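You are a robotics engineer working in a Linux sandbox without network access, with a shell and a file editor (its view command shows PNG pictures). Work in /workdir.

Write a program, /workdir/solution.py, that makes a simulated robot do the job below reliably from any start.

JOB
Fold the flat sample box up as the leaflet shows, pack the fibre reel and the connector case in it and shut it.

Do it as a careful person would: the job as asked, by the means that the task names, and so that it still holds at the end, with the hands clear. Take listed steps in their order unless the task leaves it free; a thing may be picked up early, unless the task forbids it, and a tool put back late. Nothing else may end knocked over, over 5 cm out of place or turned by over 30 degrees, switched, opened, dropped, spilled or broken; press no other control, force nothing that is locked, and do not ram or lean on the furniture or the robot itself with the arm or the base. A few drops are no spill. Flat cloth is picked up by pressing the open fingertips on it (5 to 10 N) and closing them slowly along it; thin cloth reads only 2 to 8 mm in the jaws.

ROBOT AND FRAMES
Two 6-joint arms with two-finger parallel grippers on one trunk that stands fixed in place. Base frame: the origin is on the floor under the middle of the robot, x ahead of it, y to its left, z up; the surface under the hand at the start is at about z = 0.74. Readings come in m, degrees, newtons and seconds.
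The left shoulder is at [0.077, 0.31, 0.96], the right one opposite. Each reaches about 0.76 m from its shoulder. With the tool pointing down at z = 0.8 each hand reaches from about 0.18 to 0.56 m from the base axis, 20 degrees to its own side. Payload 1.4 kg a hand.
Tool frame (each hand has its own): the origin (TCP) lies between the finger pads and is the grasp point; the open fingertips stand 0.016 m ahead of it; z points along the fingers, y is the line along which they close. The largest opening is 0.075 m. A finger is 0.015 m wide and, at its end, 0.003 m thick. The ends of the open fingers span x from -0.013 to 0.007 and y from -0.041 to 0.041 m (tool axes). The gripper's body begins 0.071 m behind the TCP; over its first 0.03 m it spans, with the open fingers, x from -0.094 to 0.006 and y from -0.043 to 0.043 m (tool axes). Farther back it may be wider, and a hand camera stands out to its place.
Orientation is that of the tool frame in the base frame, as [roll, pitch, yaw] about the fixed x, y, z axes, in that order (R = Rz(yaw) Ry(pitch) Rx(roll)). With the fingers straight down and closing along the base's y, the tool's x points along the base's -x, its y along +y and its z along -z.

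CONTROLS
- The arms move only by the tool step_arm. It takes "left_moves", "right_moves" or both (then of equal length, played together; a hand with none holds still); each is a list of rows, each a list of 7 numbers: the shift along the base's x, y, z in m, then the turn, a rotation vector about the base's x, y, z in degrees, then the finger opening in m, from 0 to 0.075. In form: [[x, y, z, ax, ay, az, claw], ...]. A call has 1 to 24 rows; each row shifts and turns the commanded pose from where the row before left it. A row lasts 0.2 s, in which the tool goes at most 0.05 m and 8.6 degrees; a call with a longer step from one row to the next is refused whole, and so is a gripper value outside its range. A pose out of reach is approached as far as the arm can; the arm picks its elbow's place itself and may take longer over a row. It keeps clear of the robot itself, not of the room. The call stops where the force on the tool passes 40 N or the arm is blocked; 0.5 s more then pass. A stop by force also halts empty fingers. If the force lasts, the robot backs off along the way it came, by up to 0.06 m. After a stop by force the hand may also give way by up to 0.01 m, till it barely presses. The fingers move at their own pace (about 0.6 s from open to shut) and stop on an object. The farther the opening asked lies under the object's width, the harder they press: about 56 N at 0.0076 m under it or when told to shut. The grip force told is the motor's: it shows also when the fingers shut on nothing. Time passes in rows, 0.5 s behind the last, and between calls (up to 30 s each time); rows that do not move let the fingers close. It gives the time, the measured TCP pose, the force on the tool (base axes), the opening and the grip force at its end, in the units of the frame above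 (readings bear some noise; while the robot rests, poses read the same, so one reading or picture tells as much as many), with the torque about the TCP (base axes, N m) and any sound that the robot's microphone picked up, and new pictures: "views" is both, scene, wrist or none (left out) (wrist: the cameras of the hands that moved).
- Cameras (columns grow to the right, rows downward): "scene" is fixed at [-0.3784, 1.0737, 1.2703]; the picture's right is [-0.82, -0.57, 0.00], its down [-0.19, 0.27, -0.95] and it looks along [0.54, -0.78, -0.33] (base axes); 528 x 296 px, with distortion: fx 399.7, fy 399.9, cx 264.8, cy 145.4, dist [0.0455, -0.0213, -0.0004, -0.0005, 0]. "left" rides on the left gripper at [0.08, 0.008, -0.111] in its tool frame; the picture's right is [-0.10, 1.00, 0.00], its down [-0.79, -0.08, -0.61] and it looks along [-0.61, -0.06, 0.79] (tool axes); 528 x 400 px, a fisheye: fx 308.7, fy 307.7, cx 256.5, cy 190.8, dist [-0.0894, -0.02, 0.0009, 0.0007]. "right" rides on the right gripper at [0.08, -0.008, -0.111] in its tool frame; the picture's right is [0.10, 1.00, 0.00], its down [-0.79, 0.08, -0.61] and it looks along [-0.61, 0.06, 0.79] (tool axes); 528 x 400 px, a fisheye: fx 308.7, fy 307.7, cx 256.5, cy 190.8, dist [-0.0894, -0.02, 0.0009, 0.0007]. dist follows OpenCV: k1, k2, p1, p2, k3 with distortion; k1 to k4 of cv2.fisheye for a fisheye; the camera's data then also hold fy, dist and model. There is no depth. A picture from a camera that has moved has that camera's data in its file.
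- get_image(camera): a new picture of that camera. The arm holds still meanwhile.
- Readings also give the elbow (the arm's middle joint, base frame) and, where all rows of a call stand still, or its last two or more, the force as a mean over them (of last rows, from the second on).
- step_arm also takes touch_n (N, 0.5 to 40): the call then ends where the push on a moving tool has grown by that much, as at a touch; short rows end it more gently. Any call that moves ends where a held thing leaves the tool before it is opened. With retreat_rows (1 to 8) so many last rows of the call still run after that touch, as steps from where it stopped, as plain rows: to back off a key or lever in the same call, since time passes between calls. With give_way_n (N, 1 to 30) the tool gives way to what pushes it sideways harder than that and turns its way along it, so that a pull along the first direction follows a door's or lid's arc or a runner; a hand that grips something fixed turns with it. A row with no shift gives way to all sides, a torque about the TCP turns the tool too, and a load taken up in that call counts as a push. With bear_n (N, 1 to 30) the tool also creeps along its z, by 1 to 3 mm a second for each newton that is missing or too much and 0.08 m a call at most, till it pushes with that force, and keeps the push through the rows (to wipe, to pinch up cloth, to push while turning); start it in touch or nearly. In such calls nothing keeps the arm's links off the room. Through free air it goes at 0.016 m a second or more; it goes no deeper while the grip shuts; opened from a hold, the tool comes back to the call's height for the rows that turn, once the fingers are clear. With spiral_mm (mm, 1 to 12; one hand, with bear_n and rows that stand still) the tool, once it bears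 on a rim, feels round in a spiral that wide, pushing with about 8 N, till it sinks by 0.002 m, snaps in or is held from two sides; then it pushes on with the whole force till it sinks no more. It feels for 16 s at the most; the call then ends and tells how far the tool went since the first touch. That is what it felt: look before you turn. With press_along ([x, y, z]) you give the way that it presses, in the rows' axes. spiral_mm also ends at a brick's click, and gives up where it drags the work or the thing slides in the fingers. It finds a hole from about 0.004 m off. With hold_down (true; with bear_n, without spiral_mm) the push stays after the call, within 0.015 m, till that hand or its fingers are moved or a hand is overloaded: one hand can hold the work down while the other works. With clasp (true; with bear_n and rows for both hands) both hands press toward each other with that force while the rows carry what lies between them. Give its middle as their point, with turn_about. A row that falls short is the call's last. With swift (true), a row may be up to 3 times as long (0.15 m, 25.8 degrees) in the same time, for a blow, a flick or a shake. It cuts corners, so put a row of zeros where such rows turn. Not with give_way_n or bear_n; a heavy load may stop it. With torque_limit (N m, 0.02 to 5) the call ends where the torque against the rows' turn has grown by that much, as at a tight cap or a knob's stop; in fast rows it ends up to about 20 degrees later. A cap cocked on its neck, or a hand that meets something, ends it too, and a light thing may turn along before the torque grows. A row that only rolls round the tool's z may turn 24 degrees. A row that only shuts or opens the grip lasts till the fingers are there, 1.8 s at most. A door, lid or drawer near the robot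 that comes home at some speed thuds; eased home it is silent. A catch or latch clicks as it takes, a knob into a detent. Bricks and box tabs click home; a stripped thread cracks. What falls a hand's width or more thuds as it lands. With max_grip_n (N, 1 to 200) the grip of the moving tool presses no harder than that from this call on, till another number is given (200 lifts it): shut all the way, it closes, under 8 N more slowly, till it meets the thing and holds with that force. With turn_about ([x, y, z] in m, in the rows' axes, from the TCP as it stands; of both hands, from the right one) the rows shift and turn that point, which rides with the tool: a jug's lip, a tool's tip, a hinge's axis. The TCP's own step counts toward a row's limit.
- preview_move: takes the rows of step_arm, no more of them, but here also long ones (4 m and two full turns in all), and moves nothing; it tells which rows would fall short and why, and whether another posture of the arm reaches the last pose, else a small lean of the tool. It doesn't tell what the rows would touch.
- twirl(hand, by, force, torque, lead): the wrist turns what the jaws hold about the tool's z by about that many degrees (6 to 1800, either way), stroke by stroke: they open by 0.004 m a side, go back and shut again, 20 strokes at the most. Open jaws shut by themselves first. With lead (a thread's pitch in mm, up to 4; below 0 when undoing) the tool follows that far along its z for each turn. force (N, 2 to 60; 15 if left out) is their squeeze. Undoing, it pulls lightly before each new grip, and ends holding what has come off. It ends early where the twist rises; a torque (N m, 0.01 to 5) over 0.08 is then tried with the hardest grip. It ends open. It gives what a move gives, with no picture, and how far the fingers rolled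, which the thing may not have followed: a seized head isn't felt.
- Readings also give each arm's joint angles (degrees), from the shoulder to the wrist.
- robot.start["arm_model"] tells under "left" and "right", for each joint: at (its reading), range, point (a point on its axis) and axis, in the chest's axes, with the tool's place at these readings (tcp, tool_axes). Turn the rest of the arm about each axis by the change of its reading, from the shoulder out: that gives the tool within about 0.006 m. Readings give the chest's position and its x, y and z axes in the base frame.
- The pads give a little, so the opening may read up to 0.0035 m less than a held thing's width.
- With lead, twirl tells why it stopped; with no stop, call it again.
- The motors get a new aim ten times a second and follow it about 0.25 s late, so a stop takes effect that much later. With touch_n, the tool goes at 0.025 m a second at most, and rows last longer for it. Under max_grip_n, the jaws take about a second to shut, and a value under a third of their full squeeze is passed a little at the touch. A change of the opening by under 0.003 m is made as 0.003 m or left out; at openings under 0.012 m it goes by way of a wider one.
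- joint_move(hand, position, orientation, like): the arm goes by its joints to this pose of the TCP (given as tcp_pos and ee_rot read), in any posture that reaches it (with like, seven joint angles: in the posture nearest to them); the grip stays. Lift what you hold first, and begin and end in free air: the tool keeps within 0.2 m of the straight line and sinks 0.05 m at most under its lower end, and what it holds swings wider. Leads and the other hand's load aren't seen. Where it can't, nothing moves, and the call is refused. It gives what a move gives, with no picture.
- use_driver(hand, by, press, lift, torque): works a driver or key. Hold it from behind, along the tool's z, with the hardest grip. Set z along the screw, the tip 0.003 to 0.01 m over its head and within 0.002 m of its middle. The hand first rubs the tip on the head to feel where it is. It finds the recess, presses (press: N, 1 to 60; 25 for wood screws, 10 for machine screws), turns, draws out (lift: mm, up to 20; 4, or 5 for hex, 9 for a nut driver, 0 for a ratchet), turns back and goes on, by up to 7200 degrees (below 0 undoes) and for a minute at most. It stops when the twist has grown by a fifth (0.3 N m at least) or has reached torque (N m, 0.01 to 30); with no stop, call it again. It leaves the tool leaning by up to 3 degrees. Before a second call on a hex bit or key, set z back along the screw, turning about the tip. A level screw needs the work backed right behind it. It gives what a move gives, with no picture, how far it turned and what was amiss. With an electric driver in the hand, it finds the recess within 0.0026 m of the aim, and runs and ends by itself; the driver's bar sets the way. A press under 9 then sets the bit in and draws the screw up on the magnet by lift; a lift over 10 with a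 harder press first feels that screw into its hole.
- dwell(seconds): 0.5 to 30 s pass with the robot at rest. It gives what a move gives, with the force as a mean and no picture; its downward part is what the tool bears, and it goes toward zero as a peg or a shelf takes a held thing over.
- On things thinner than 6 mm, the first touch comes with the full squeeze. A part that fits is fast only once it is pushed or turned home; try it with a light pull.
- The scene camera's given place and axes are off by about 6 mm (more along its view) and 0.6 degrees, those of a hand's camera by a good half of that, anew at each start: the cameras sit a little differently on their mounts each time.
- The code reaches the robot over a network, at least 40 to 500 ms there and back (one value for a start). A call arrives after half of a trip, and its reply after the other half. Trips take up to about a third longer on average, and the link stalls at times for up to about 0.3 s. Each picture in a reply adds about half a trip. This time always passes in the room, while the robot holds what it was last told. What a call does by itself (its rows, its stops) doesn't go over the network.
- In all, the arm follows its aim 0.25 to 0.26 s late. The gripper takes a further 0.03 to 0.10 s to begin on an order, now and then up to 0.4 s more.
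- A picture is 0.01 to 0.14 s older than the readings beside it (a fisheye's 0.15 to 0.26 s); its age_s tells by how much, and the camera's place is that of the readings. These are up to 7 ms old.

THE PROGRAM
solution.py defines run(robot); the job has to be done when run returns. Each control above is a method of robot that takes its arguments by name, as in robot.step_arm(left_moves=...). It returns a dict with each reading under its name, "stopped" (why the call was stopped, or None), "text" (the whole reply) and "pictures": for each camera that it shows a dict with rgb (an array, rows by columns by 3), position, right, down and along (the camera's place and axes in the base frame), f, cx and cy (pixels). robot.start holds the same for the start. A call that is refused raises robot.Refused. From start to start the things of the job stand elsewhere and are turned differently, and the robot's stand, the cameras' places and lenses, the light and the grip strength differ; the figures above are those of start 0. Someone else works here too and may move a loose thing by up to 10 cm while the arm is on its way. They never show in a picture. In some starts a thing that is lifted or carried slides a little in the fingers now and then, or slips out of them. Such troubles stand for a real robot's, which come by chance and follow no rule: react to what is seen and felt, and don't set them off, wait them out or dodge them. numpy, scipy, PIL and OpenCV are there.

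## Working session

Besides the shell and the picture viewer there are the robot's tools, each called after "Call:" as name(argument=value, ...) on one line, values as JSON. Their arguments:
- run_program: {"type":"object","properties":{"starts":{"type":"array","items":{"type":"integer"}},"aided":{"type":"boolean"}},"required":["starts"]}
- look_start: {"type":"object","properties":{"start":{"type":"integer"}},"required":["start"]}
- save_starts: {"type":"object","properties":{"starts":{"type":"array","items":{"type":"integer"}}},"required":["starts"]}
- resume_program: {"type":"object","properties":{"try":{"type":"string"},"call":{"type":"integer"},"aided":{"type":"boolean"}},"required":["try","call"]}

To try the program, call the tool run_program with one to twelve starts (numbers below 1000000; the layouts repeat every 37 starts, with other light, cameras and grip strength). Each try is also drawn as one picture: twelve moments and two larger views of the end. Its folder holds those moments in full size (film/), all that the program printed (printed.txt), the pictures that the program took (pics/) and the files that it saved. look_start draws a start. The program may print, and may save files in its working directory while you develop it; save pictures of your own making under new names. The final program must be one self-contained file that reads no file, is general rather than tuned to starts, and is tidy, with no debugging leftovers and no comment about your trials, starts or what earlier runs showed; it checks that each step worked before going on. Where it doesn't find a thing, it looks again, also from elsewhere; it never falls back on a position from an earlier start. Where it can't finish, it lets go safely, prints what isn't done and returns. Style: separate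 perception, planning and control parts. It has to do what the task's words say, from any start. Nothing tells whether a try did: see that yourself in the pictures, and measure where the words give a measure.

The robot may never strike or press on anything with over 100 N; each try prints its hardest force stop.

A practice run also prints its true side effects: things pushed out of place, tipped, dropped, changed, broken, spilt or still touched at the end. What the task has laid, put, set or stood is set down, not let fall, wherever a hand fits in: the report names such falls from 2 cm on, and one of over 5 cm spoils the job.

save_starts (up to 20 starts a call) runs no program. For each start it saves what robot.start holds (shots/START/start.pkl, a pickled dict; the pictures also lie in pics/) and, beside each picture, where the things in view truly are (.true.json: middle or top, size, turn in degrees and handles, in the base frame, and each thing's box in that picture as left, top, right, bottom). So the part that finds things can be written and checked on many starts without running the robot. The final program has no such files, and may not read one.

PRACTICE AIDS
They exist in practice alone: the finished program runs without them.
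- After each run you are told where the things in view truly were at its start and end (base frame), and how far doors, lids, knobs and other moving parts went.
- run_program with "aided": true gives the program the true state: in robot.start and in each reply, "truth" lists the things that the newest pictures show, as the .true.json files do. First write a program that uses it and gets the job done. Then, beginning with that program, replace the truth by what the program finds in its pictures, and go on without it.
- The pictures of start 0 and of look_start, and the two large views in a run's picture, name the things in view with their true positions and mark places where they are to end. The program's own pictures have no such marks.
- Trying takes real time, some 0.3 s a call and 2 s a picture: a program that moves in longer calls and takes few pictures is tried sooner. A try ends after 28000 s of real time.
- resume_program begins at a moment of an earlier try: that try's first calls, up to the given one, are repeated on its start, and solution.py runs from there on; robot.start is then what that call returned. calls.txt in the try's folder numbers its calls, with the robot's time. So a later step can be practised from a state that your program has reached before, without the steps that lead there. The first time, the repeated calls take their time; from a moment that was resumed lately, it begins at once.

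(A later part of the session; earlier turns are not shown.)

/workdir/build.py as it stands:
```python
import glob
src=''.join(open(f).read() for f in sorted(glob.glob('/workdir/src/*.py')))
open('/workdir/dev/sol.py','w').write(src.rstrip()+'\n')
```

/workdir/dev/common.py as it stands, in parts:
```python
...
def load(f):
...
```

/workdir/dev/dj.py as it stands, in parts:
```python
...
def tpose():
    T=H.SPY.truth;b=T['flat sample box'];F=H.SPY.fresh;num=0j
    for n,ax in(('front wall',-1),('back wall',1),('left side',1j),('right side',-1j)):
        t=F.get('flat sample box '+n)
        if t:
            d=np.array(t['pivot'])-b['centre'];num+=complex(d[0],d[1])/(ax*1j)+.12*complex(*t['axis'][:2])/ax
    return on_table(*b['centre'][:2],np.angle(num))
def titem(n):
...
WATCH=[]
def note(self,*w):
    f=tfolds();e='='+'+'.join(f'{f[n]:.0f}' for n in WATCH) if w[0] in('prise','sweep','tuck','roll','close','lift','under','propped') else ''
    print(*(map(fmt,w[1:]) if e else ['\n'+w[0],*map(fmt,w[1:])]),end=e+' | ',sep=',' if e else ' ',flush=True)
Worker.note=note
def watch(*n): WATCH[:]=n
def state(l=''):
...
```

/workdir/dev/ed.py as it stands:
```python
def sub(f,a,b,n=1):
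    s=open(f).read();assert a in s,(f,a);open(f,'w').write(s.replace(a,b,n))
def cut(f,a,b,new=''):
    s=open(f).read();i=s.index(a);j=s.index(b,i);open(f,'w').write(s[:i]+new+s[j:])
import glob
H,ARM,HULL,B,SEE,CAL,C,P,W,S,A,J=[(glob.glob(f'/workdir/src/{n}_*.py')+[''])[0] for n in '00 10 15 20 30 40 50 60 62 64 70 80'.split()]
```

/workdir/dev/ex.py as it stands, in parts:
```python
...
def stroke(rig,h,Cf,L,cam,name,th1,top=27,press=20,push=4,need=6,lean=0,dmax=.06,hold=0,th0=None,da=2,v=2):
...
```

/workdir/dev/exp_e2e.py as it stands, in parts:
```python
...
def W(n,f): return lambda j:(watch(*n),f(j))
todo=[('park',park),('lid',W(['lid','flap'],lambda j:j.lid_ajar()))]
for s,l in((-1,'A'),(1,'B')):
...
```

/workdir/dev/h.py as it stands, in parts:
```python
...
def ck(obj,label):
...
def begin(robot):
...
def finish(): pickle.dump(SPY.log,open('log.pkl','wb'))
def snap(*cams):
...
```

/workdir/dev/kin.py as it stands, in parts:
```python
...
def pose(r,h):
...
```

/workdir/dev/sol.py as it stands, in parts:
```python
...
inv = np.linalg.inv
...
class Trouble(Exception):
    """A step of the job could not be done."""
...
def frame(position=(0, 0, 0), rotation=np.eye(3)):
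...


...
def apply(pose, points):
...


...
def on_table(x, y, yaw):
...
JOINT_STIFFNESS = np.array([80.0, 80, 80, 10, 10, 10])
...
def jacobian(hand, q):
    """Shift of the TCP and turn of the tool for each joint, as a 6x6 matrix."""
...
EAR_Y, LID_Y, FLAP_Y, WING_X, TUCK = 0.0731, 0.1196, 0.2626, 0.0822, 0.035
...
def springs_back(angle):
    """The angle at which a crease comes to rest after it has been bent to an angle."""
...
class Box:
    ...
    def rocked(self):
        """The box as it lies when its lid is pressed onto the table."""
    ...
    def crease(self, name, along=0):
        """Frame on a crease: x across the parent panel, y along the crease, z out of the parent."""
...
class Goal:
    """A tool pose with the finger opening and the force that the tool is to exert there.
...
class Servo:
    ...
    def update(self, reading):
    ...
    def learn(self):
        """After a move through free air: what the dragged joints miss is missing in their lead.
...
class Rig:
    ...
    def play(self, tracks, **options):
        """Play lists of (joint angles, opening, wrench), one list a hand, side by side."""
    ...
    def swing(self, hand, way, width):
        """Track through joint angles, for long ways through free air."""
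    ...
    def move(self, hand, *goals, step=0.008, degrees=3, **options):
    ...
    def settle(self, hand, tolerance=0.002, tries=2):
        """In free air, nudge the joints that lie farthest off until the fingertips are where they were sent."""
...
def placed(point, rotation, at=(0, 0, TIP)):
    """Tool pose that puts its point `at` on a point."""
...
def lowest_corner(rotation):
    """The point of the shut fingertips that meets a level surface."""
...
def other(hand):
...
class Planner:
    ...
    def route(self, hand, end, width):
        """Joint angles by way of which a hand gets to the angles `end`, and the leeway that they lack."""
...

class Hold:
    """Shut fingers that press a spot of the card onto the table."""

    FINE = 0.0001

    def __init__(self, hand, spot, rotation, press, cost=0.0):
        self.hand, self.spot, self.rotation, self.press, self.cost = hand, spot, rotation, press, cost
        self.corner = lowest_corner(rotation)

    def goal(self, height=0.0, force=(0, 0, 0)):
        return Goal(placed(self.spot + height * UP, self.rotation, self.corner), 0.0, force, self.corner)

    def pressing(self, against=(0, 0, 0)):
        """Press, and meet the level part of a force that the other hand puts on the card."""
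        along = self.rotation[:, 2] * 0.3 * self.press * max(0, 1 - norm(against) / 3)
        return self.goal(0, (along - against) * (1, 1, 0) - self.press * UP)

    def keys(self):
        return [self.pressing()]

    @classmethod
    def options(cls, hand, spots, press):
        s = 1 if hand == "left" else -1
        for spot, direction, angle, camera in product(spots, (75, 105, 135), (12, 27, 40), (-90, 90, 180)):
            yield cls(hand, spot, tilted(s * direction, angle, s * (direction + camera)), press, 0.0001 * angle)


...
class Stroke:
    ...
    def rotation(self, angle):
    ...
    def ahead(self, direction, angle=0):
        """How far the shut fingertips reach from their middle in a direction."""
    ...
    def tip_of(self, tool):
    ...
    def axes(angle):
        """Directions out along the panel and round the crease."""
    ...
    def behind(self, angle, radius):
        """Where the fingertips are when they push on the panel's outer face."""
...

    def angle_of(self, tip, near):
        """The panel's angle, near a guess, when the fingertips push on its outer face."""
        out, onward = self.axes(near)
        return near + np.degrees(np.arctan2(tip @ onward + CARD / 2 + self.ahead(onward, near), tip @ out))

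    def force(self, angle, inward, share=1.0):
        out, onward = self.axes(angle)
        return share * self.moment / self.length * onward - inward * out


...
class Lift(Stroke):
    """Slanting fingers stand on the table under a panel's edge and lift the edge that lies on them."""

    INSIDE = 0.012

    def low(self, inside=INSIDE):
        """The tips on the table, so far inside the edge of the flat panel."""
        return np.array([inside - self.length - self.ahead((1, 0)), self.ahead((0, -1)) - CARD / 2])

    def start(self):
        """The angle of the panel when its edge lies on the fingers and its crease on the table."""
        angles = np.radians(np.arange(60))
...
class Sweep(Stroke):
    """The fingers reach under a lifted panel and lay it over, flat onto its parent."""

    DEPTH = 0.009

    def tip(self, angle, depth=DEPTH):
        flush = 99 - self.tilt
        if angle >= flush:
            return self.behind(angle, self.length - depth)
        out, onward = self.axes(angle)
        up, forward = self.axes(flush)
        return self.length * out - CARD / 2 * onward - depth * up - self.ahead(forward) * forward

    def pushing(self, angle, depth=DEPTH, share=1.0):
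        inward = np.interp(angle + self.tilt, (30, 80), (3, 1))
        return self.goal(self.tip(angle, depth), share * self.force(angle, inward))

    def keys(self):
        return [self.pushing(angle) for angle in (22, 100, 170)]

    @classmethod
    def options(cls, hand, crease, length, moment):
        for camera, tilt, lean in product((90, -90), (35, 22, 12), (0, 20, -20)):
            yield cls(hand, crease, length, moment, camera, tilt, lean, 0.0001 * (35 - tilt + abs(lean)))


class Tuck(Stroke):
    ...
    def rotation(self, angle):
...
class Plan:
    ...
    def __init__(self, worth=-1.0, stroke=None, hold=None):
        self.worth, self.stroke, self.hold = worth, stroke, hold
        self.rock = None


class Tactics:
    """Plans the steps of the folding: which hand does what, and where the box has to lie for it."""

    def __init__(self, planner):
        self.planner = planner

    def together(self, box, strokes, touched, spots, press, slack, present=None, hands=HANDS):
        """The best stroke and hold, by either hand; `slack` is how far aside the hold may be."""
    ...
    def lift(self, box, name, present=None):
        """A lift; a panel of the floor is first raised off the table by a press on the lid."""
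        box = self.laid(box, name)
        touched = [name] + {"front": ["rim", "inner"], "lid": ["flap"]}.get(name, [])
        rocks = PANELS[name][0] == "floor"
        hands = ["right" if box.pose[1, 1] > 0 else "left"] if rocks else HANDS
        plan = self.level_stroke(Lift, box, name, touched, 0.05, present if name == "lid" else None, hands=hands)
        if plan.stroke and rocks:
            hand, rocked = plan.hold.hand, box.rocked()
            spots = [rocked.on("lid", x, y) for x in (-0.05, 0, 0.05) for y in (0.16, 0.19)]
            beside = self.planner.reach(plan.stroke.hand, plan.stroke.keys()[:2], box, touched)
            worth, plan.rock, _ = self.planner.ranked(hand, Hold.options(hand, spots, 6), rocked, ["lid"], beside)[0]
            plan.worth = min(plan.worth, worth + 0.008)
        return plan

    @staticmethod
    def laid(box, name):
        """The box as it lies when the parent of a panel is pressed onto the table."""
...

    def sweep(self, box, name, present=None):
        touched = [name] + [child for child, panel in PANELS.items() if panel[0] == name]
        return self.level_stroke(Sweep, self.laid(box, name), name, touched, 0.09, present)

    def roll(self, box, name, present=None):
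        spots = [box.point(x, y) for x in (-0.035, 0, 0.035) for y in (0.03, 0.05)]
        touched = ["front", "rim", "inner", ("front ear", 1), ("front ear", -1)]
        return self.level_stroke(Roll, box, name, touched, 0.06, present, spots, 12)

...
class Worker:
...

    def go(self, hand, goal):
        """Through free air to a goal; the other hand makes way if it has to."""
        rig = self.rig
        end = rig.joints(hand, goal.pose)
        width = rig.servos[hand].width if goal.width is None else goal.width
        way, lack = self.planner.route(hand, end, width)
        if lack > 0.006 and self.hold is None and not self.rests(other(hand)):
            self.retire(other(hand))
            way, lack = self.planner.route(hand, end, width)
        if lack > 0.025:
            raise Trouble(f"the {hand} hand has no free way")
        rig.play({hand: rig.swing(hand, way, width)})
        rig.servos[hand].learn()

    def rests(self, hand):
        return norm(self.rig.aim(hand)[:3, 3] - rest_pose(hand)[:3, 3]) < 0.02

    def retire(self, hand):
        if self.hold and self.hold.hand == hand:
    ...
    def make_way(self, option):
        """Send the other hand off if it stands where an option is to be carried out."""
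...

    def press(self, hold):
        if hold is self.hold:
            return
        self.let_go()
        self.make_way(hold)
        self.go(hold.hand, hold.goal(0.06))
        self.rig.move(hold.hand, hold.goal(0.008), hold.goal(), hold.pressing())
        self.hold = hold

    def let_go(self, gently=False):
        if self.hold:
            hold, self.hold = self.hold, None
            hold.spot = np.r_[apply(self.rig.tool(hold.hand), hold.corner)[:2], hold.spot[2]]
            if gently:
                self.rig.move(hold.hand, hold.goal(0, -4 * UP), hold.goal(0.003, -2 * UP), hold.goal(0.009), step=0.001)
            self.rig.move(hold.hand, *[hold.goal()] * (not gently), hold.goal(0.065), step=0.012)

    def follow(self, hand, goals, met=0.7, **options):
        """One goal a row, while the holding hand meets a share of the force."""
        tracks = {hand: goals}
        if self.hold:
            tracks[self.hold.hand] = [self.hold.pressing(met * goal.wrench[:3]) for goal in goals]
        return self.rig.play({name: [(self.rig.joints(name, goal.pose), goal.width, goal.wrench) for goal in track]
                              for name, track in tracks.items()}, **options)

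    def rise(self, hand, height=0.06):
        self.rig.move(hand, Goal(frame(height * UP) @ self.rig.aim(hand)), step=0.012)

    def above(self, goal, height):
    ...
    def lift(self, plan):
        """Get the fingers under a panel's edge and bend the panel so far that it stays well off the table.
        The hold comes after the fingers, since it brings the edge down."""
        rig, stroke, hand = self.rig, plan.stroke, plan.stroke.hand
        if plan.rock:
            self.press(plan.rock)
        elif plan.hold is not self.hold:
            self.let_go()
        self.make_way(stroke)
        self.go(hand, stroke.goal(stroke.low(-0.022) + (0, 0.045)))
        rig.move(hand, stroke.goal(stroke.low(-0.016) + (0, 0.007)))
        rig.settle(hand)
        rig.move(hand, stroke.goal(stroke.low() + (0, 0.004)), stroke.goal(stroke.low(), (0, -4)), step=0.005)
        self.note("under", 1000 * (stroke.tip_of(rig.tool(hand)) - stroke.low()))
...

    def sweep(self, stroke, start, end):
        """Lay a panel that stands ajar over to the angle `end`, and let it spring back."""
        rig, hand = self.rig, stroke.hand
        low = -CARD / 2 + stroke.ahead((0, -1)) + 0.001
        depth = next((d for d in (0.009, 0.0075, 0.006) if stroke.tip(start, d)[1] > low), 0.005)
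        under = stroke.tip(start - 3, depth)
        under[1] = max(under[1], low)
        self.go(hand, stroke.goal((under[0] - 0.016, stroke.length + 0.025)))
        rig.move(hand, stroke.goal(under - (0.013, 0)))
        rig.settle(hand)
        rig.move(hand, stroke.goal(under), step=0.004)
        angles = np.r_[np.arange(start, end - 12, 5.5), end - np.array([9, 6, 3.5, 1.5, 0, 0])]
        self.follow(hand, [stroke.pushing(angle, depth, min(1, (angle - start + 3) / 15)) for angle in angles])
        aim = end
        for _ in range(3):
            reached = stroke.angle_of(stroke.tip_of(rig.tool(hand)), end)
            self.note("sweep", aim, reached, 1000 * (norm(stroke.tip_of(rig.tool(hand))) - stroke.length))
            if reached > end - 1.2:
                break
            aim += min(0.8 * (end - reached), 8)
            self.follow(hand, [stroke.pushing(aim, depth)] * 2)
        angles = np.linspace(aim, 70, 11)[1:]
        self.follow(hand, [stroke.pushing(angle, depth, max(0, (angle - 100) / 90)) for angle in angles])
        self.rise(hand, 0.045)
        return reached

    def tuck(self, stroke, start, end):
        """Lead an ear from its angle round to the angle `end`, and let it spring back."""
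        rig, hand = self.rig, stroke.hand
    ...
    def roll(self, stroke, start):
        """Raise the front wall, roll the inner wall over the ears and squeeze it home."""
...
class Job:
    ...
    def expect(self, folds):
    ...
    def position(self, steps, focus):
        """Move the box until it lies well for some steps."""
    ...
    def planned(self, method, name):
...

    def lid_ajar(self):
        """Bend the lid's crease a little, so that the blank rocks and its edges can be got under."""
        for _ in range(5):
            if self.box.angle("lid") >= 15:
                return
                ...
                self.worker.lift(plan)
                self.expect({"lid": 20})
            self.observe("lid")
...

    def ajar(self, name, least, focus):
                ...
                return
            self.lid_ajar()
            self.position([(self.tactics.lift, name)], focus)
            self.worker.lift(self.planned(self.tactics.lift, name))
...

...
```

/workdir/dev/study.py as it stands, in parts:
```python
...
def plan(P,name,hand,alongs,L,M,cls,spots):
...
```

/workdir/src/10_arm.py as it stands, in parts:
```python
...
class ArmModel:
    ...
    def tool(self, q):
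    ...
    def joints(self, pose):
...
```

```bash
cd /workdir; head -22 runs/051_start1/printed.txt | cut -c1-330
```

```text
resumed 040_start1/ck_park.pkl

position 12 None | 
plan lid 11 Prise:l(-90,-1,0)@[0.39 0.19] Hold:r@[0.39 0.17]z[0.1 0.4] None | 
land [-7.9  2.1] [0.2 3.1] | 7,5,-2=5+1 | 17,15,-2=15+2 | 26,24,-3=24+2 | 
[63] obs lid=7 flap=1 [0.434 0.067] -3.0 tilt 0 
position 12 None | 
plan lid 15 Lift:l(-90,45,0)@[0.39 0.19] Hold:r@[0.39 0.17]z[0.1 0.4] None | [-4.2  3.3]=7+1 | 7,[-4.2  3.3]=7+1 | 44,[-0.4657 -0.1933]=42+2 | 
[73] obs lid=16 flap=2 [0.434 0.067] -3.0 tilt 0 
CK lid call 73

position 4 Drag:l@[0.42 0.12]z[ 0. -0.] | 
[80] obs lid=14 flap=2 [0.486 0.155] -2.2 tilt 0 
plan ('side', -1) 14 Lift:r(-90,35,0)@[0.38 0.12] Hold:l@[0.45 0.16]z[-0.1 -0.2] Hold:l@[0.43 0.32]z[-0.1 -0.2] | [-6.1  0.1]=0+9 | =0+12 | 27,[-6.   0.1]=0+12 | 52,[15.6 11.5]=0+12 | 
[95] obs lid=12 flap=1 [0.492 0.155] -0.6 tilt 0 
position 15 Drag:l@[0.48 0.21]z[ 0.1 -0. ] |   !! 97 None ['right row 4 (row 4: the arm would meet the other arm; short by 0.017 m and 0.0 degrees)']

[105] obs lid=14 flap=1 [ 0.404 -0.088] -2.8 tilt 0 
plan lid 18 Lift:l(-90,45,0)@[0.36 0.04] Hold:r@[0.36 0.02]z[0.1 0.1] None |   !! 107 None ["right row 6 (row 6: the arm would meet the robot's body; short by 0.005 m and 1.0 degrees)"]
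[0.1292 1.3742]=0+14 | 7,[0.1292 1.3742]=0+14 | 44,[3.9 2.7]=0+44 | 
[118] obs lid=18 flap=2 [ 0.404 -0.088] -2.8 tilt 0 
position 3 Drag:l@[ 0.39 -0.03]z[ 0. -0.] | 
```

```bash
cd /workdir; python3 - <<'E'
import sys;sys.path.insert(0,'dev')
from ed import *
sub('dev/dj.py',"def note(self,*w):\n","SNAP={}\ndef note(self,*w):\n    if w[0] in SNAP: snap(*SNAP[w[0]]);state(w[0])\n")
E
cat > solution.py <<'E'
import sys; sys.path.insert(0,'/workdir/dev')
from dj import *
import dj
def run(robot):
    spy,j,l=begin(robot);n=('side',-1);watch(n,'lid')
    j.position([(j.tactics.lift,n)],(-.06,0));ck(j,'posA')
    dj.SNAP.update(under=('scene','right'),propped=('scene','right'),lift=('scene','right'))
    j.worker.lift(j.planned(j.tactics.lift,n));finish()
E
```

```text
(no output)
```

Call:
resume_program(try="051_start1", call=73, aided=true)

```text
start 1: the program ran to its end; ended at 230 s after 30 calls; force stops 0; side effects: sample box is still touched; picture: runs/052_start1/film.png
truly, at the start (base frame, m): flat sample box middle [0.434, 0.067, 0.741], turned -3.0 degrees; fibre reel middle [0.481, -0.137, 0.753], turned -35.0 degrees; flat sample box inside top [0.435, 0.068, 0.743], turned -3.0 degrees; connector case middle [0.465, -0.249, 0.752], turned 51.0 degrees; flat sample box left side middle [0.326, 0.072, 0.741], turned to 0.0 degrees (shut 90.0, open 0.0); flat sample box left back ear middle [0.332, 0.17, 0.741], turned to 0.0 degrees (shut 90.0, open 0.0); flat sample box back wall middle [0.44, 0.165, 0.741], turned to -0.0 degrees (shut 90.0, open 0.0); flat sample box left front ear middle [0.321, -0.028, 0.741], turned to -0.0 degrees (shut 90.0, open 0.0); flat sample box left lid wing middle [0.347, 0.266, 0.741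], turned to 0.0 degrees (shut 90.0, open 0.0); flat sample box front wall middle [0.429, -0.032, 0.741], turned to -0.0 degrees (shut 90.0, open 0.0); flat sample box lid middle [0.445, 0.258, 0.741], turned to 0.0 degrees (shut 90.0, open 0.0); flat sample box wall top middle [0.428, -0.056, 0.741], turned to -0.0 degrees (shut 90.0, open 0.0); flat sample box inner wall middle [0.427, -0.081, 0.741], turned to 0.0 degrees (shut 90.0, open 0.0); flat sample box right side middle [0.542, 0.061, 0.741], turned to 0.0 degrees (shut 90.0, open 0.0); flat sample box right back ear middle [0.547, 0.158, 0.741], turned to 0.0 degrees (shut 90.0, open 0.0); flat sample box lid flap middle [0.449, 0.346, 0.741], turned to 0.0 degrees (shut 90.0, open 0.0)
truly, at the end (base frame, m): flat sample box middle [0.49, 0.155, 0.741], turned -1.0 degrees; fibre reel middle [0.34, -0.428, 0.753], turned 0.0 degrees; flat sample box inside top [0.49, 0.157, 0.743], turned -1.0 degrees; connector case middle [0.282, -0.385, 0.752], turned 0.0 degrees; flat sample box left side middle [0.382, 0.156, 0.742], turned to 0.8 degrees (shut 90.0, open 0.0); flat sample box left front ear middle [0.381, 0.056, 0.742], turned to 0.0 degrees (shut 90.0, open 0.0); flat sample box back wall middle [0.491, 0.253, 0.741], turned to 0.0 degrees (shut 90.0, open 0.0); flat sample box front wall middle [0.489, 0.057, 0.742], turned to 0.0 degrees (shut 90.0, open 0.0); flat sample box left back ear middle [0.384, 0.254, 0.742], turned to 0.0 degrees (shut 90.0, open 0.0); flat sample box wall top middle [0.489, 0.032, 0.742], turned to -0.0 degrees (shut 90.0, open 0.0); flat sample box right side middle [0.598, 0.154, 0.742], turned to 0.1 degrees (shut 90.0, open 0.0); flat sample box inner wall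 middle [0.489, 0.008, 0.742], turned to -0.0 degrees (shut 90.0, open 0.0); flat sample box right back ear middle [0.599, 0.252, 0.742], turned to 0.0 degrees (shut 90.0, open 0.0); flat sample box right front ear middle [0.597, 0.054, 0.742], turned to 0.0 degrees (shut 90.0, open 0.0); flat sample box lid middle [0.493, 0.345, 0.757], turned to 12.2 degrees (shut 90.0, open 0.0); flat sample box left lid wing middle [0.394, 0.349, 0.757], turned to 0.1 degrees (shut 90.0, open 0.0)
truly, parts that move: flat sample box left side turns from 90 (shut) to 0 (open) degrees: 0 at the start, 0 to 5.5 on the way, 0.8 at the end; flat sample box left back ear turns from 90 (shut) to 0 (open) degrees: 0 at the start, 0 to 0 on the way, 0 at the end; flat sample box back wall turns from 90 (shut) to 0 (open) degrees: -0 at the start, -2.5 to -0 on the way, 0 at the end; flat sample box left front ear turns from 90 (shut) to 0 (open) degrees: -0 at the start, -0 to -0 on the way, 0 at the end; flat sample box left lid wing turns from 90 (shut) to 0 (open) degrees: 0 at the start, 0 to 0.1 on the way, 0.1 at the end; flat sample box front wall turns from 90 (shut) to 0 (open) degrees: -0 at the start, -0 to 0.1 on the way, 0 at the end; flat sample box lid turns from 90 (shut) to 0 (open) degrees: 0 at the start, 0 to 42 on the way, 12.2 at the end; flat sample box wall top turns from 90 (shut) to 0 (open) degrees: -0 at the start, -0 to -0 on the way, -0 at the end
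resumed 051_start1/ck_lid.pkl

position 4 Drag:l@[0.42 0.12]z[ 0. -0.] | 
[80] obs lid=14 flap=2 [0.486 0.155] -1.7 tilt 0 CK posA call 80

plan ('side', -1) 14 Lift:r(-90,35,0)@[0.38 0.12] Hold:l@[0.45 0.16]z[-0.1 -0.2] Hold:l@[0.43 0.32]z[-0.1 -0.2] | 
[90] under bk=-2 lid=7 flap=1 [0.486 0.156] -1.6 tilt 5 [-8.4  0. ]=0+7 | 
[94] propped bk=-2 lid=11 flap=1 [0.488 0.155] -1.3 tilt 3 =0+11 | 
[98] lift lid=12 flap=1 sL=4 [0.49  0.155] -0.6 tilt 0 27,[-8.   0.2]=4+12 | 
[101] lift lid=12 flap=1 sL=6 [0.49  0.155] -0.6 tilt 0 52,[-16.4 -11.2]=6+12 |
```

```bash
cd /workdir; python3 dev/v.py 052 -8 n=2 w=528
```

```text
8 (400, 1056, 3)
```

View /tmp/v.png

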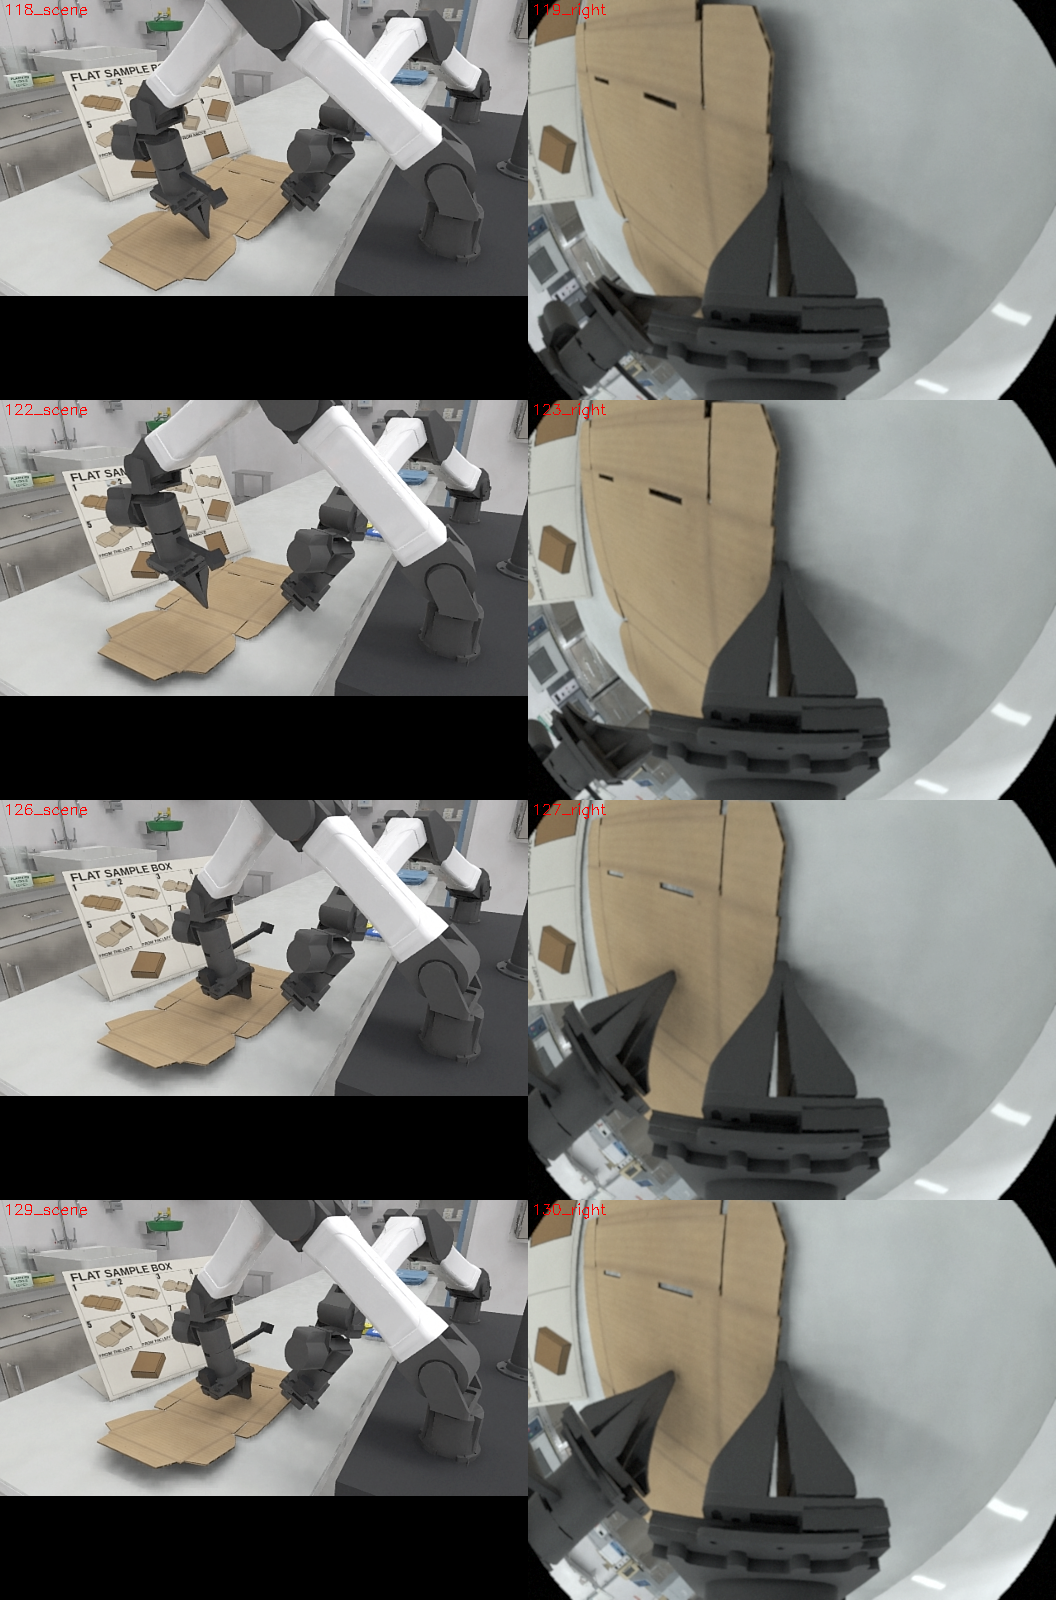

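```bash
cd /workdir; cat dev/lg.py; python3 - <<'E'
import sys;sys.path.insert(0,'dev')
import pickle,numpy as np
from sol import *
np.set_printoptions(suppress=True,linewidth=200,precision=1)
L=pickle.load(open('runs/052_start1/log.pkl','rb'))
cmd=None
for n,name,kw,r,s in L:
    if name!='step_arm' or n<85: continue
    d=np.array(kw.get('right_moves',[[0]*7])).sum(0)
    print(n,len(kw.get('right_moves',[])),'d',d[:3]*1000,d[3:6],'pos',np.array(r['right_tcp_pos'])*1000,r['right_ee_rot'],'F',r['right_force'],'LF',r['left_force'])
E
```

```text
import sys,glob,pickle
L=pickle.load(open(glob.glob(f'/workdir/runs/{int(sys.argv[1]):03d}_*')[0]+'/log.pkl','rb'));h=sys.argv[2]
for n,name,kw,r,s in L:
    if int(sys.argv[3])<=n<=int(sys.argv[4]): print(n,name,r.get('time_s'),*[r.get(h+k) for k in('_tcp_pos','_ee_rot','_force','_moment','_width','_grip_force')])
85 8 d [ 10.7 -13.1 -47.3] [-0.9  1.4 -1.1] pos [320.  126.6 767. ] [-144.4, 1.1, -90.2] F [-2.2, -2.9, 2.6] LF [0.3, 1.3, 10.1]
86 2 d [ 5.4 12.4 16.2] [ 2.2 -2.2  0. ] pos [322.5 131.3 768.4] [-143.8, 2.1, -89.9] F [-0.4, -1.7, 0.2] LF [1.5, -0.2, 11.6]
87 2 d [-4.  -1.8  3. ] [ 0.6  0.6 -1.6] pos [321.3 129.9 768.8] [-144.0, 1.9, -90.5] F [-0.9, -3.6, 0.0] LF [1.6, 1.7, 11.4]
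88 10 d [ 20.7  -9.6 -39.1] [-2.2  4.2  1.8] pos [342.4 127.6 761.9] [-145.1, 0.7, -89.7] F [-6.0, -9.0, 8.9] LF [0.9, 1.5, 9.7]
91 0 d [0 0 0] [0 0 0] pos [342.4 127.5 761.9] [-145.1, 0.7, -89.7] F [-5.9, -7.7, 8.8] LF [2.7, 1.5, -4.0]
92 0 d [0 0 0] [0 0 0] pos [342.4 127.5 762. ] [-145.1, 0.6, -89.7] F [-7.1, -7.4, 8.6] LF [0.9, -1.0, -4.0]
95 0 d [0 0 0] [0 0 0] pos [342.4 127.5 762. ] [-145.2, 0.6, -89.7] F [-6.1, -6.8, 7.8] LF [8.2, -0.3, -1.0]
96 0 d [0 0 0] [0 0 0] pos [342.5 127.6 761.9] [-145.2, 0.6, -89.7] F [-6.6, -6.5, 6.9] LF [-1.2, 2.0, 18.1]
99 11 d [43.6 11.1 81.4] [ 4.4 -8.1 -1.6] pos [347.5 125.7 767.2] [-146.1, 0.7, -89.6] F [-6.3, -0.3, -6.4] LF [5.2, 1.2, 19.2]
102 9 d [-47.1  -7.6 -69.9] [-4.   4.1  0.6] pos [340.8 128.4 762.7] [-143.9, 0.9, -90.1] F [-0.8, -0.9, 4.5] LF [1.1, 2.1, 19.0]
103 11 d [-23.1  14.8  80.4] [ 4.1 -1.3  0.1] pos [315.8 130.1 801.7] [-143.7, 2.1, -90.1] F [0.8, 0.0, -4.1] LF [1.1, 2.0, 19.3]
```

```bash
cd /workdir
python3 - <<'E'
import sys;sys.path.insert(0,'dev')
from ed import *
cut(W,'class Hold:','    def pressing(self, against','''class Hold:
    """Shut fingers that press a spot of the card onto the table. Until then the spot stands off by `sprung`."""

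    FINE = 0.0001

    def __init__(self, hand, spot, rotation, press, cost=0.0):
        self.hand, self.spot, self.rotation, self.press, self.cost = hand, spot, rotation, press, cost
        self.corner = lowest_corner(rotation)
        self.sprung = np.zeros(3)

    def goal(self, height=0.0, force=(0, 0, 0), sprung=0.0):
        point = self.spot + height * UP + sprung * self.sprung
        return Goal(placed(point, self.rotation, self.corner), 0.0, force, self.corner)

''')
cut(W,'    INSIDE = 0.012','    @classmethod','''    INSIDE, LYING = 0.014, 0.012

    def low(self, inside=INSIDE):
        """The tips on the table, so far inside the edge of the flat panel."""
        return np.array([inside - self.length - self.ahead((1, 0)), self.ahead((0, -1)) - CARD / 2])

    def anchored(self):
        goal = self.goal(self.low() - (0, 0.001))
        return Goal(goal.pose, 0.0, 3 * goal.pose[:3, 2])

    def start(self):
        """About the angle of the panel when its edge lies on the fingers and its crease on the table."""
        return np.degrees(self.LYING / self.length)

    def top(self):
        return 60 if self.length > 0.15 else 50

    def tip(self, angle):
        return self.low() + self.length * (self.axes(angle)[0] - self.axes(self.start())[0])

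    def pushing(self, angle, share=1.0):
        inward = np.interp(angle + self.tilt, (45, 90), (1.1, 0.5)) * self.moment / self.length
        return self.goal(self.tip(angle), self.force(angle, max(inward * min(share, 1.5), 0.3), share))

    def keys(self):
        return [self.goal(self.low(-0.022) + (0, 0.03)), self.anchored(),
                self.pushing(self.start() + 5, 1.8), self.pushing(self.top(), 1.3)]

''')
cut(W,'    def angle_of(self, tip, near)','    def force(self, angle, inward','''    def progress(self, tool, near):
        """The angle, near a guess, that the stroke has come to, and how far the tool is off its way there."""
        angles = near + np.arange(-40, 25, 0.5)
        misses = [norm(self.tip_of(self.pushing(angle).pose) - self.tip_of(tool)) for angle in angles]
        return angles[np.argmin(misses)], min(misses)

''')
cut(W,'    DEPTH = 0.009','    def keys(self)','''    depth = 0.009

    def tip(self, angle):
        flush = 99 - self.tilt
        if angle >= flush:
            return self.behind(angle, self.length - self.depth)
        out, onward = self.axes(angle)
        up, forward = self.axes(flush)
        return self.length * out - CARD / 2 * onward - self.depth * up - self.ahead(forward) * forward

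    def pushing(self, angle, share=1.0):
        inward = np.interp(angle + self.tilt, (30, 80), (4, 1))
        return self.goal(self.tip(angle), self.force(angle, inward * min(share, 1.3), share))

''')
cut(A,'    def go(self','    def rests(','''    def go(self, hand, goal):
        """Through free air to a goal; the other hand makes way if it has to."""
        rig = self.rig
        end = rig.joints(hand, goal.pose)
        width = rig.servos[hand].width if goal.width is None else goal.width
        for _ in range(3):
            way, lack = self.planner.route(hand, end, width)
            if lack > 0.006 and self.hold is None and not self.rests(other(hand)):
                self.retire(other(hand))
                way, lack = self.planner.route(hand, end, width)
            if lack > 0.025:
                break
            if rig.play({hand: rig.swing(hand, way, width)}):
                rig.servos[hand].learn()
                return
        raise Trouble(f"the {hand} hand has no free way")

''')
cut(A,'    def press(self','    def follow(','''    def press(self, hold):
        if hold is self.hold:
            return
        self.let_go()
        self.make_way(hold)
        self.go(hold.hand, hold.goal(0.04 if hold.sprung.any() else 0.06, sprung=1))
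        self.rig.move(hold.hand, hold.goal(0.008, sprung=1), hold.goal(sprung=1), hold.goal(), hold.pressing())
        self.hold = hold

    def let_go(self):
        if self.hold:
            hold, self.hold = self.hold, None
            hold.spot = np.r_[apply(self.rig.tool(hold.hand), hold.corner)[:2], hold.spot[2]]
            if hold.sprung.any():
                self.rig.move(hold.hand, hold.goal(), hold.goal(0.003, sprung=1), step=0.004)
                self.rig.move(hold.hand, hold.goal(0.04, sprung=1), step=0.012)
            else:
                self.rig.move(hold.hand, hold.goal(), hold.goal(0.065), step=0.012)

''')
sub(A,'    def rise(self','''    def drive(self, stroke, start, end, stride, share=1.0, tolerance=3.0):
        """Push a panel from one angle to another, a stride at a time; the push grows while the panel lags.
        Returns the angle reached and the share of the usual push that it took."""
        rig, hand, reached = self.rig, stroke.hand, start
        for _ in range(int((end - start) / stride) + 7):
            aim = min(reached + stride, end, max(end - 0.3 * stride, reached + 0.5 * stride))
            rows = int(np.radians(aim - reached) * stroke.length / 0.005) + 2
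            self.follow(hand, [stroke.pushing(angle, share) for angle in np.linspace(reached, aim, rows + 1)[1:]])
            reached, miss = stroke.progress(rig.tool(hand), aim)
            self.note("drive", aim, reached, 1000 * miss, 10 * share)
            if reached > end - tolerance or miss > 0.014:
                break
            lag = norm(stroke.pushing(aim).pose[:3, 3] - stroke.pushing(reached).pose[:3, 3]) * np.sign(aim - reached)
            onward = stroke.crease[:3, ::2] @ stroke.axes(reached)[1]
            missing = 0.9 * lag / compliance(hand, rig.servos[hand].q, onward)
            share = np.clip(share + np.clip(missing / stroke.moment * stroke.length, -0.5, 0.6), 0.3, 3)
        return reached, share

    def ease(self, stroke, start, end, share):
        """Go back along a stroke, so that the panel springs back gently."""
        rows = int(np.radians(start - end) * stroke.length / 0.007) + 4
        self.follow(stroke.hand, [stroke.pushing(angle, share * max(0, left))
                                  for angle, left in np.linspace((start, 1), (end, -0.15), rows + 1)[1:]])

    def rise(self''')
cut(A,'        self.go(hand, stroke.goal(stroke.low(-0.022)','    def note(','''        self.go(hand, stroke.goal(stroke.low(-0.025) + (0, 0.05)))
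        rig.move(hand, stroke.goal(stroke.low(-0.016) + (0, 0.011)), stroke.goal(stroke.low(0.007) + (0, 0.009)))
        rig.settle(hand, 0.003)
        rig.move(hand, stroke.goal(stroke.low() + (0, 0.001)), stroke.anchored(), step=0.004)
        self.note("under", 1000 * (stroke.tip_of(rig.tool(hand)) - stroke.low()))
        hold = plan.hold
        if hold is not self.hold:
            self.let_go()
            self.note("propped")
            if hold.sprung.any():
                self.go(hold.hand, hold.goal(0.04, sprung=1))
            else:
                rig.move(hold.hand, hold.goal(0.06), step=0.012, degrees=5)
            toward = stroke.crease[:3, 0] * 1.5
            rig.move(hold.hand, hold.goal(0.025, sprung=0.6), hold.goal(0.01, -0.2 * toward, 0.1),
                     hold.goal(0, 3 * hold.rotation[:, 2] - toward), hold.pressing(toward), step=0.006)
            self.hold = hold
        self.note("lift", 1000 * (stroke.tip_of(rig.tool(hand)) - stroke.low()))
        reached, share = self.drive(stroke, stroke.start(), stroke.top(), 12 if stroke.length < 0.06 else 18, 1.2)
        self.ease(stroke, reached, springs_back(reached) - 2, share)
        clear = np.maximum(stroke.tip_of(rig.aim(hand)) - (0.022, 0), (-1, stroke.low()[1] + 0.008))
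        rig.move(hand, stroke.goal(clear), stroke.goal(clear + (-0.008, 0.035)))
        return reached

''')
cut(A,'    def sweep(self','    def roll(self','''    def sweep(self, stroke, start, end):
        """Lay a panel that stands ajar over to the angle `end`, and let it spring back."""
        rig, hand = self.rig, stroke.hand
        low = -CARD / 2 + stroke.ahead((0, -1)) + 0.003
        under = np.maximum(stroke.tip(start - 3), (-1, low))
        self.go(hand, stroke.goal((under[0] - 0.016, stroke.length + 0.025)))
        rig.move(hand, stroke.goal(under - (0.013, 0)))
        rig.settle(hand)
        rig.move(hand, stroke.goal(under), stroke.pushing(start + 2, 0.4), step=0.004)
        reached, share = self.drive(stroke, start + 2, 70, 17, tolerance=8)
        reached, share = self.drive(stroke, reached, end, 32, share, 1.5)
        self.ease(stroke, reached, 70, share)
        self.rise(hand, 0.045)
        return reached

    def tuck(self, stroke, start, end):
        """Lead an ear from its angle round to the angle `end`, and let it spring back."""
        rig, hand = self.rig, stroke.hand
        ready = stroke.pushing(start - 16, 0)
        self.go(hand, self.above(ready, 0.055))
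        rig.move(hand, ready)
        rig.settle(hand)
        reached, share = self.drive(stroke, start - 16, end, 45, tolerance=2)
        self.ease(stroke, reached, 62, share)
        self.rise(hand, 0.055)
        return reached

''')
sub(S,'''        self.rock = None
''','''        self.rock = None

    def spring(self, box):
        """Tell the holds on the lid how far it stands off the table until they press it."""
        for hold in (self.rock, self.hold):
            local = apply(inv(box.rocked().pose @ box.motions["lid"]), hold.spot) if hold else (0, 0)
            if local[1] > LID_Y:
                hold.sprung = box.on("lid", *local[:2]) - hold.spot
        return self
''')
sub(S,'''        box = self.laid(box, name)
        touched = [name] + {''','''        free, box = box, self.laid(box, name)
        touched = [name] + {''')
sub(S,'''            plan.worth = min(plan.worth, worth + 0.008)
        return plan
''','''            plan.worth = min(plan.worth, worth + 0.008)
        return plan.spring(free)
''')
sub(S,'self.laid(box, name), name, touched, 0.09, present)','self.laid(box, name), name, touched, 0.09, present).spring(box)')
sub(J,'''    def lid_ajar(self):''','''    def lid_ajar(self, least):''')
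sub(J,'angle("lid") >= 15:','angle("lid") >= least:')
sub(J,'self.expect({"lid": 20})','self.expect({"lid": 28})')
sub(J,'            self.lid_ajar()\n','            self.lid_ajar(15)\n')
sub('dev/dj.py',"'lift',","'lift','drive',")
sub('dev/exp_e2e.py',"j.lid_ajar()","j.lid_ajar(22)")
E
sed -n 62,109p src/10_arm.py
```

```text
    q[5] = -heading(forward("left", q).T[:3, :3] @ pose[:3, :3])
    return q


def friction_band(q):
    """How far each motor's aim leads its joint in a slow move; the shoulder's grows with its load."""
    lever = np.array([0.264, 0.139, 0.08]) @ np.sin(np.cumsum(q[1:4]) - (0, 0.24, 0))
    return np.radians([0.4, 0.53 + 3.4 * lever, 0.84, 0.74, 0.77, 0.78])


def strain_for(hand, q, wrench):
    """How far the motors' aims must lead for a wrench, and the share of it that they may give:
    a command that lies too far from the arm makes the robot take it as blocked."""
    motion = jacobian(hand, q)
    strain = motion.T @ wrench / JOINT_STIFFNESS
    share = 1 / max(1, norm(motion[:3] @ strain) / 0.104, np.degrees(abs(strain[:3]).max()) / 4.4)
    return share * strain, share


def joint_room(q):
    """Least distance of any joint from its end, in degrees; negative if out of reach."""
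    if q is None:
        return -90.0
    stretch = (q[2] - np.radians(22)) / 2.4
    return np.degrees(min((q - JOINT_RANGES[:, 0]).min(), (JOINT_RANGES[:, 1] - q).min(), stretch))


class ArmModel:
    """Where the tool truly is for given motor angles: a shifted base and joint zeros."""

    SPREAD = np.r_[0.012, 0.008, 0.006, 0.005, 0.008, 0.002, np.radians([0.4, 0.5, 0.5, 2.5, 2, 2.5])]

    def __init__(self, hand, errors=np.zeros(12)):
        self.hand, self.errors = hand, errors
        foot = sided(hand, frame(JOINT_POINTS[0]))
        self.base = foot @ from_vector(errors[:6]) @ inv(foot)

    def tool(self, q):
        return self.base @ forward(self.hand, q + self.errors[6:])

    def joints(self, pose):
        q = inverse(self.hand, inv(self.base) @ pose)
        return None if q is None else q - self.errors[6:]

    def hull(self, q, width):
        return carried(self.base, hull(self.hand, q + self.errors[6:], width))
```

```bash
cd /workdir; python3 - <<'E'
import sys;sys.path.insert(0,'dev')
from ed import *
sub(ARM,'def joint_room(q):','''def stiffness(hand, q, direction):
    """Force for each metre that the TCP is held back along a direction."""
    motion = jacobian(hand, q)[:3]
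    return direction @ inv(motion / JOINT_STIFFNESS @ motion.T + 0.0003 * np.eye(3)) @ direction


def joint_room(q):''')
sub(A,'missing = 0.9 * lag / compliance(hand','missing = 0.7 * lag * stiffness(hand')
sub('dev/dj.py',"    return on_table(*b['centre'][:2],np.angle(num))","""    t=F.get('flat sample box lid')
    if t and b['tilt']>1: return on_table(*t['pivot'][:2],np.angle(num))@frame((0,-LID_Y,0))
    return on_table(*b['centre'][:2],np.angle(num))""")
E
python3 build.py; cp dev/exp_e2e.py solution.py
```

```text
(no output)
```

Call:
resume_program(try="040_start1", call=51, aided=true)

```text
start 1: the program ran to its end; ended at 343 s after 97 calls; force stops 0; side effects: sample box is still touched; picture: runs/053_start1/film.png
truly, at the start (base frame, m): flat sample box middle [0.434, 0.067, 0.741], turned -3.0 degrees; fibre reel middle [0.481, -0.137, 0.753], turned -35.0 degrees; flat sample box inside top [0.435, 0.068, 0.743], turned -3.0 degrees; connector case middle [0.465, -0.249, 0.752], turned 51.0 degrees; flat sample box left side middle [0.326, 0.072, 0.741], turned to 0.0 degrees (shut 90.0, open 0.0); flat sample box left back ear middle [0.332, 0.17, 0.741], turned to 0.0 degrees (shut 90.0, open 0.0); flat sample box back wall middle [0.44, 0.165, 0.741], turned to -0.0 degrees (shut 90.0, open 0.0); flat sample box left front ear middle [0.321, -0.028, 0.741], turned to -0.0 degrees (shut 90.0, open 0.0); flat sample box left lid wing middle [0.347, 0.266, 0.741], turned to 0.0 degrees (shut 90.0, open 0.0); flat sample box front wall middle [0.429, -0.032, 0.741], turned to -0.0 degrees (shut 90.0, open 0.0); flat sample box lid middle [0.445, 0.258, 0.741], turned to 0.0 degrees (shut 90.0, open 0.0); flat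 sample box wall top middle [0.428, -0.056, 0.741], turned to -0.0 degrees (shut 90.0, open 0.0); flat sample box inner wall middle [0.427, -0.081, 0.741], turned to 0.0 degrees (shut 90.0, open 0.0); flat sample box right side middle [0.542, 0.061, 0.741], turned to 0.0 degrees (shut 90.0, open 0.0); flat sample box right back ear middle [0.547, 0.158, 0.741], turned to 0.0 degrees (shut 90.0, open 0.0); flat sample box lid flap middle [0.449, 0.346, 0.741], turned to 0.0 degrees (shut 90.0, open 0.0)
truly, at the end (base frame, m): flat sample box middle [0.457, 0.024, 0.741], turned 0.0 degrees; fibre reel middle [0.34, -0.428, 0.753], turned 0.0 degrees; flat sample box inside top [0.457, 0.026, 0.743], turned 0.0 degrees; connector case middle [0.282, -0.385, 0.752], turned 0.0 degrees; flat sample box back wall middle [0.457, 0.122, 0.741], turned to 0.0 degrees (shut 90.0, open 0.0); flat sample box left side middle [0.369, 0.024, 0.763], turned to 85.5 degrees (shut 90.0, open 0.0); flat sample box left back ear middle [0.364, 0.122, 0.762], turned to -11.8 degrees (shut 90.0, open 0.0); flat sample box left front ear middle [0.363, -0.075, 0.762], turned to -11.8 degrees (shut 90.0, open 0.0); flat sample box lid middle [0.458, 0.21, 0.768], turned to 22.0 degrees (shut 90.0, open 0.0); flat sample box right back ear middle [0.565, 0.121, 0.742], turned to 1.3 degrees (shut 90.0, open 0.0); flat sample box right side middle [0.565, 0.024, 0.742], turned to 1.2 degrees (shut 90.0, open 0.0); flat sample box front wall middle [0.457, -0.074, 0.742], turned to 0.0 degrees (shut 90.0, open 0.0); flat sample box left lid wing middle [0.359, 0.213, 0.769], turned to 0.1 degrees (shut 90.0, open 0.0); flat sample box wall top middle [0.457, -0.099, 0.742], turned to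 0.0 degrees (shut 90.0, open 0.0); flat sample box inner wall middle [0.456, -0.123, 0.742], turned to 0.0 degrees (shut 90.0, open 0.0); flat sample box right lid wing middle [0.556, 0.212, 0.769], turned to 0.0 degrees (shut 90.0, open 0.0)
truly, parts that move: flat sample box left side turns from 90 (shut) to 0 (open) degrees: 0 at the start, 0 to 146.9 on the way, 85.5 at the end; flat sample box left back ear turns from 90 (shut) to 0 (open) degrees: 0 at the start, -28.4 to 0.1 on the way, -11.8 at the end; flat sample box back wall turns from 90 (shut) to 0 (open) degrees: -0 at the start, -2.1 to -0 on the way, 0 at the end; flat sample box left front ear turns from 90 (shut) to 0 (open) degrees: -0 at the start, -28.4 to 0.4 on the way, -11.8 at the end; flat sample box left lid wing turns from 90 (shut) to 0 (open) degrees: 0 at the start, 0 to 0.1 on the way, 0.1 at the end; flat sample box front wall turns from 90 (shut) to 0 (open) degrees: -0 at the start, -0 to 0.3 on the way, 0 at the end; flat sample box lid turns from 90 (shut) to 0 (open) degrees: 0 at the start, 0 to 61.9 on the way, 22 at the end; flat sample box wall top turns from 90 (shut) to 0 (open) degrees: -0 at the start, -0 to 0.1 on the way, 0 at the end
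resumed 040_start1/ck_park.pkl

position 11 None | 
plan lid 11 Prise:l(-90,-1,0)@[0.39 0.19] Hold:r@[0.39 0.17]z[0.1 0.4] None | 
land [-7.9  2.4] [0.4 3.1] | 7,5,-1=5+1 | 17,15,-2=15+2 | 26,24,-3=24+2 | 
[63] obs lid=7 flap=1 [0.434 0.067] -2.9 tilt 0 
position 11 None | 
plan lid 15 Lift:l(-90,35,0)@[0.39 0.19] Hold:r@[0.39 0.17]z[0.1 0.4] None | [-4.9  2.9]=6+1 | [-4.9  2.9]=6+1 | 22,21,3,12=23+2 | 39,40,1,16=42+2 | 55,55,1,11=57+2 | 60,60,1,8=62+2 | 
[74] obs lid=26 flap=2 [0.434 0.067] -2.9 tilt 0 
CK lid call 74

position 9 Drag:l@[0.42 0.12]z[ 0. -0.] | 
[81] obs lid=22 flap=2 [0.484 0.153] -2.4 tilt 0 
plan ('side', -1) 17 Lift:r(-90,35,0)@[0.38 0.12] Hold:l@[0.44 0.16]z[-0.1 -0.2] Hold:l@[0.43 0.32]z[-0.1 -0.2] | [-3.2  0.6]=0+13 | =0+18 | [-3.   0.8]=0+20 | 28,52,8,12=-0+20 | 
[95] obs lid=20 flap=1 [0.494 0.154] -0.5 tilt 0 
position 10 None | 
plan ('side', -1) 17 Lift:r(-90,35,0)@[0.39 0.11] Hold:l@[0.45 0.16]z[-0.1 -0.2] Hold:l@[0.43 0.32]z[-0.1 -0.2] | [-2.3  0.6]=-0+14 | =0+18 | [-2.4  0.7]=18+19 | 28,18,2,12=18+19 | 30,18,1,16=18+19 | 30,23,1,21=23+19 | 35,25,1,24=25+19 | 37,36,1,27=36+19 | 46,58,1,27=60+19 | 
[114] obs lid=19 flap=1 sL=29 sR=1 beR=1 [0.499 0.155] 0.1 tilt 0 
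CK ajarA call 114

position 11 Drag:l@[0.49 0.21]z[ 0.1 -0. ] |   !! 116 None ['right row 4 (row 4: the arm would meet the other arm; short by 0.004 m and 0.0 degrees)']

[124] obs lid=22 flap=1 sL=29 sR=1 beR=1 [0.457 0.025] -0.6 tilt 0 
plan ('side', -1) 15 Sweep:r(-90,22,20)@[ 0.36 -0.02] Hold:l@[0.42 0.07]z[-0.1 -0.4] None |   !! 127 None ["right row 13 (row 13: the arm would meet the robot's body; short by 0.009 m and 2.0 degrees)"]
48,50,1,10=48 | 65,59,1,9=56 | 67,60,1,11=58 | 69,62,1,13=60 | 94,80,1,13=78 | 112,105,3,19=102 | 137,136,4,25=134 | 152,142,6,26=140 | 158,146,6,30=143 | 158,148,6,30=145 | 158,148,6,30=146 | 158,148,6,30=146 | 158,150,6,30=147 | 
[148] obs lid=22 flap=1 sL=86 feL=-12 beL=-12 sR=1 beR=1 [0.457 0.024] 0.0 tilt 0 
CK sideA call 148
```

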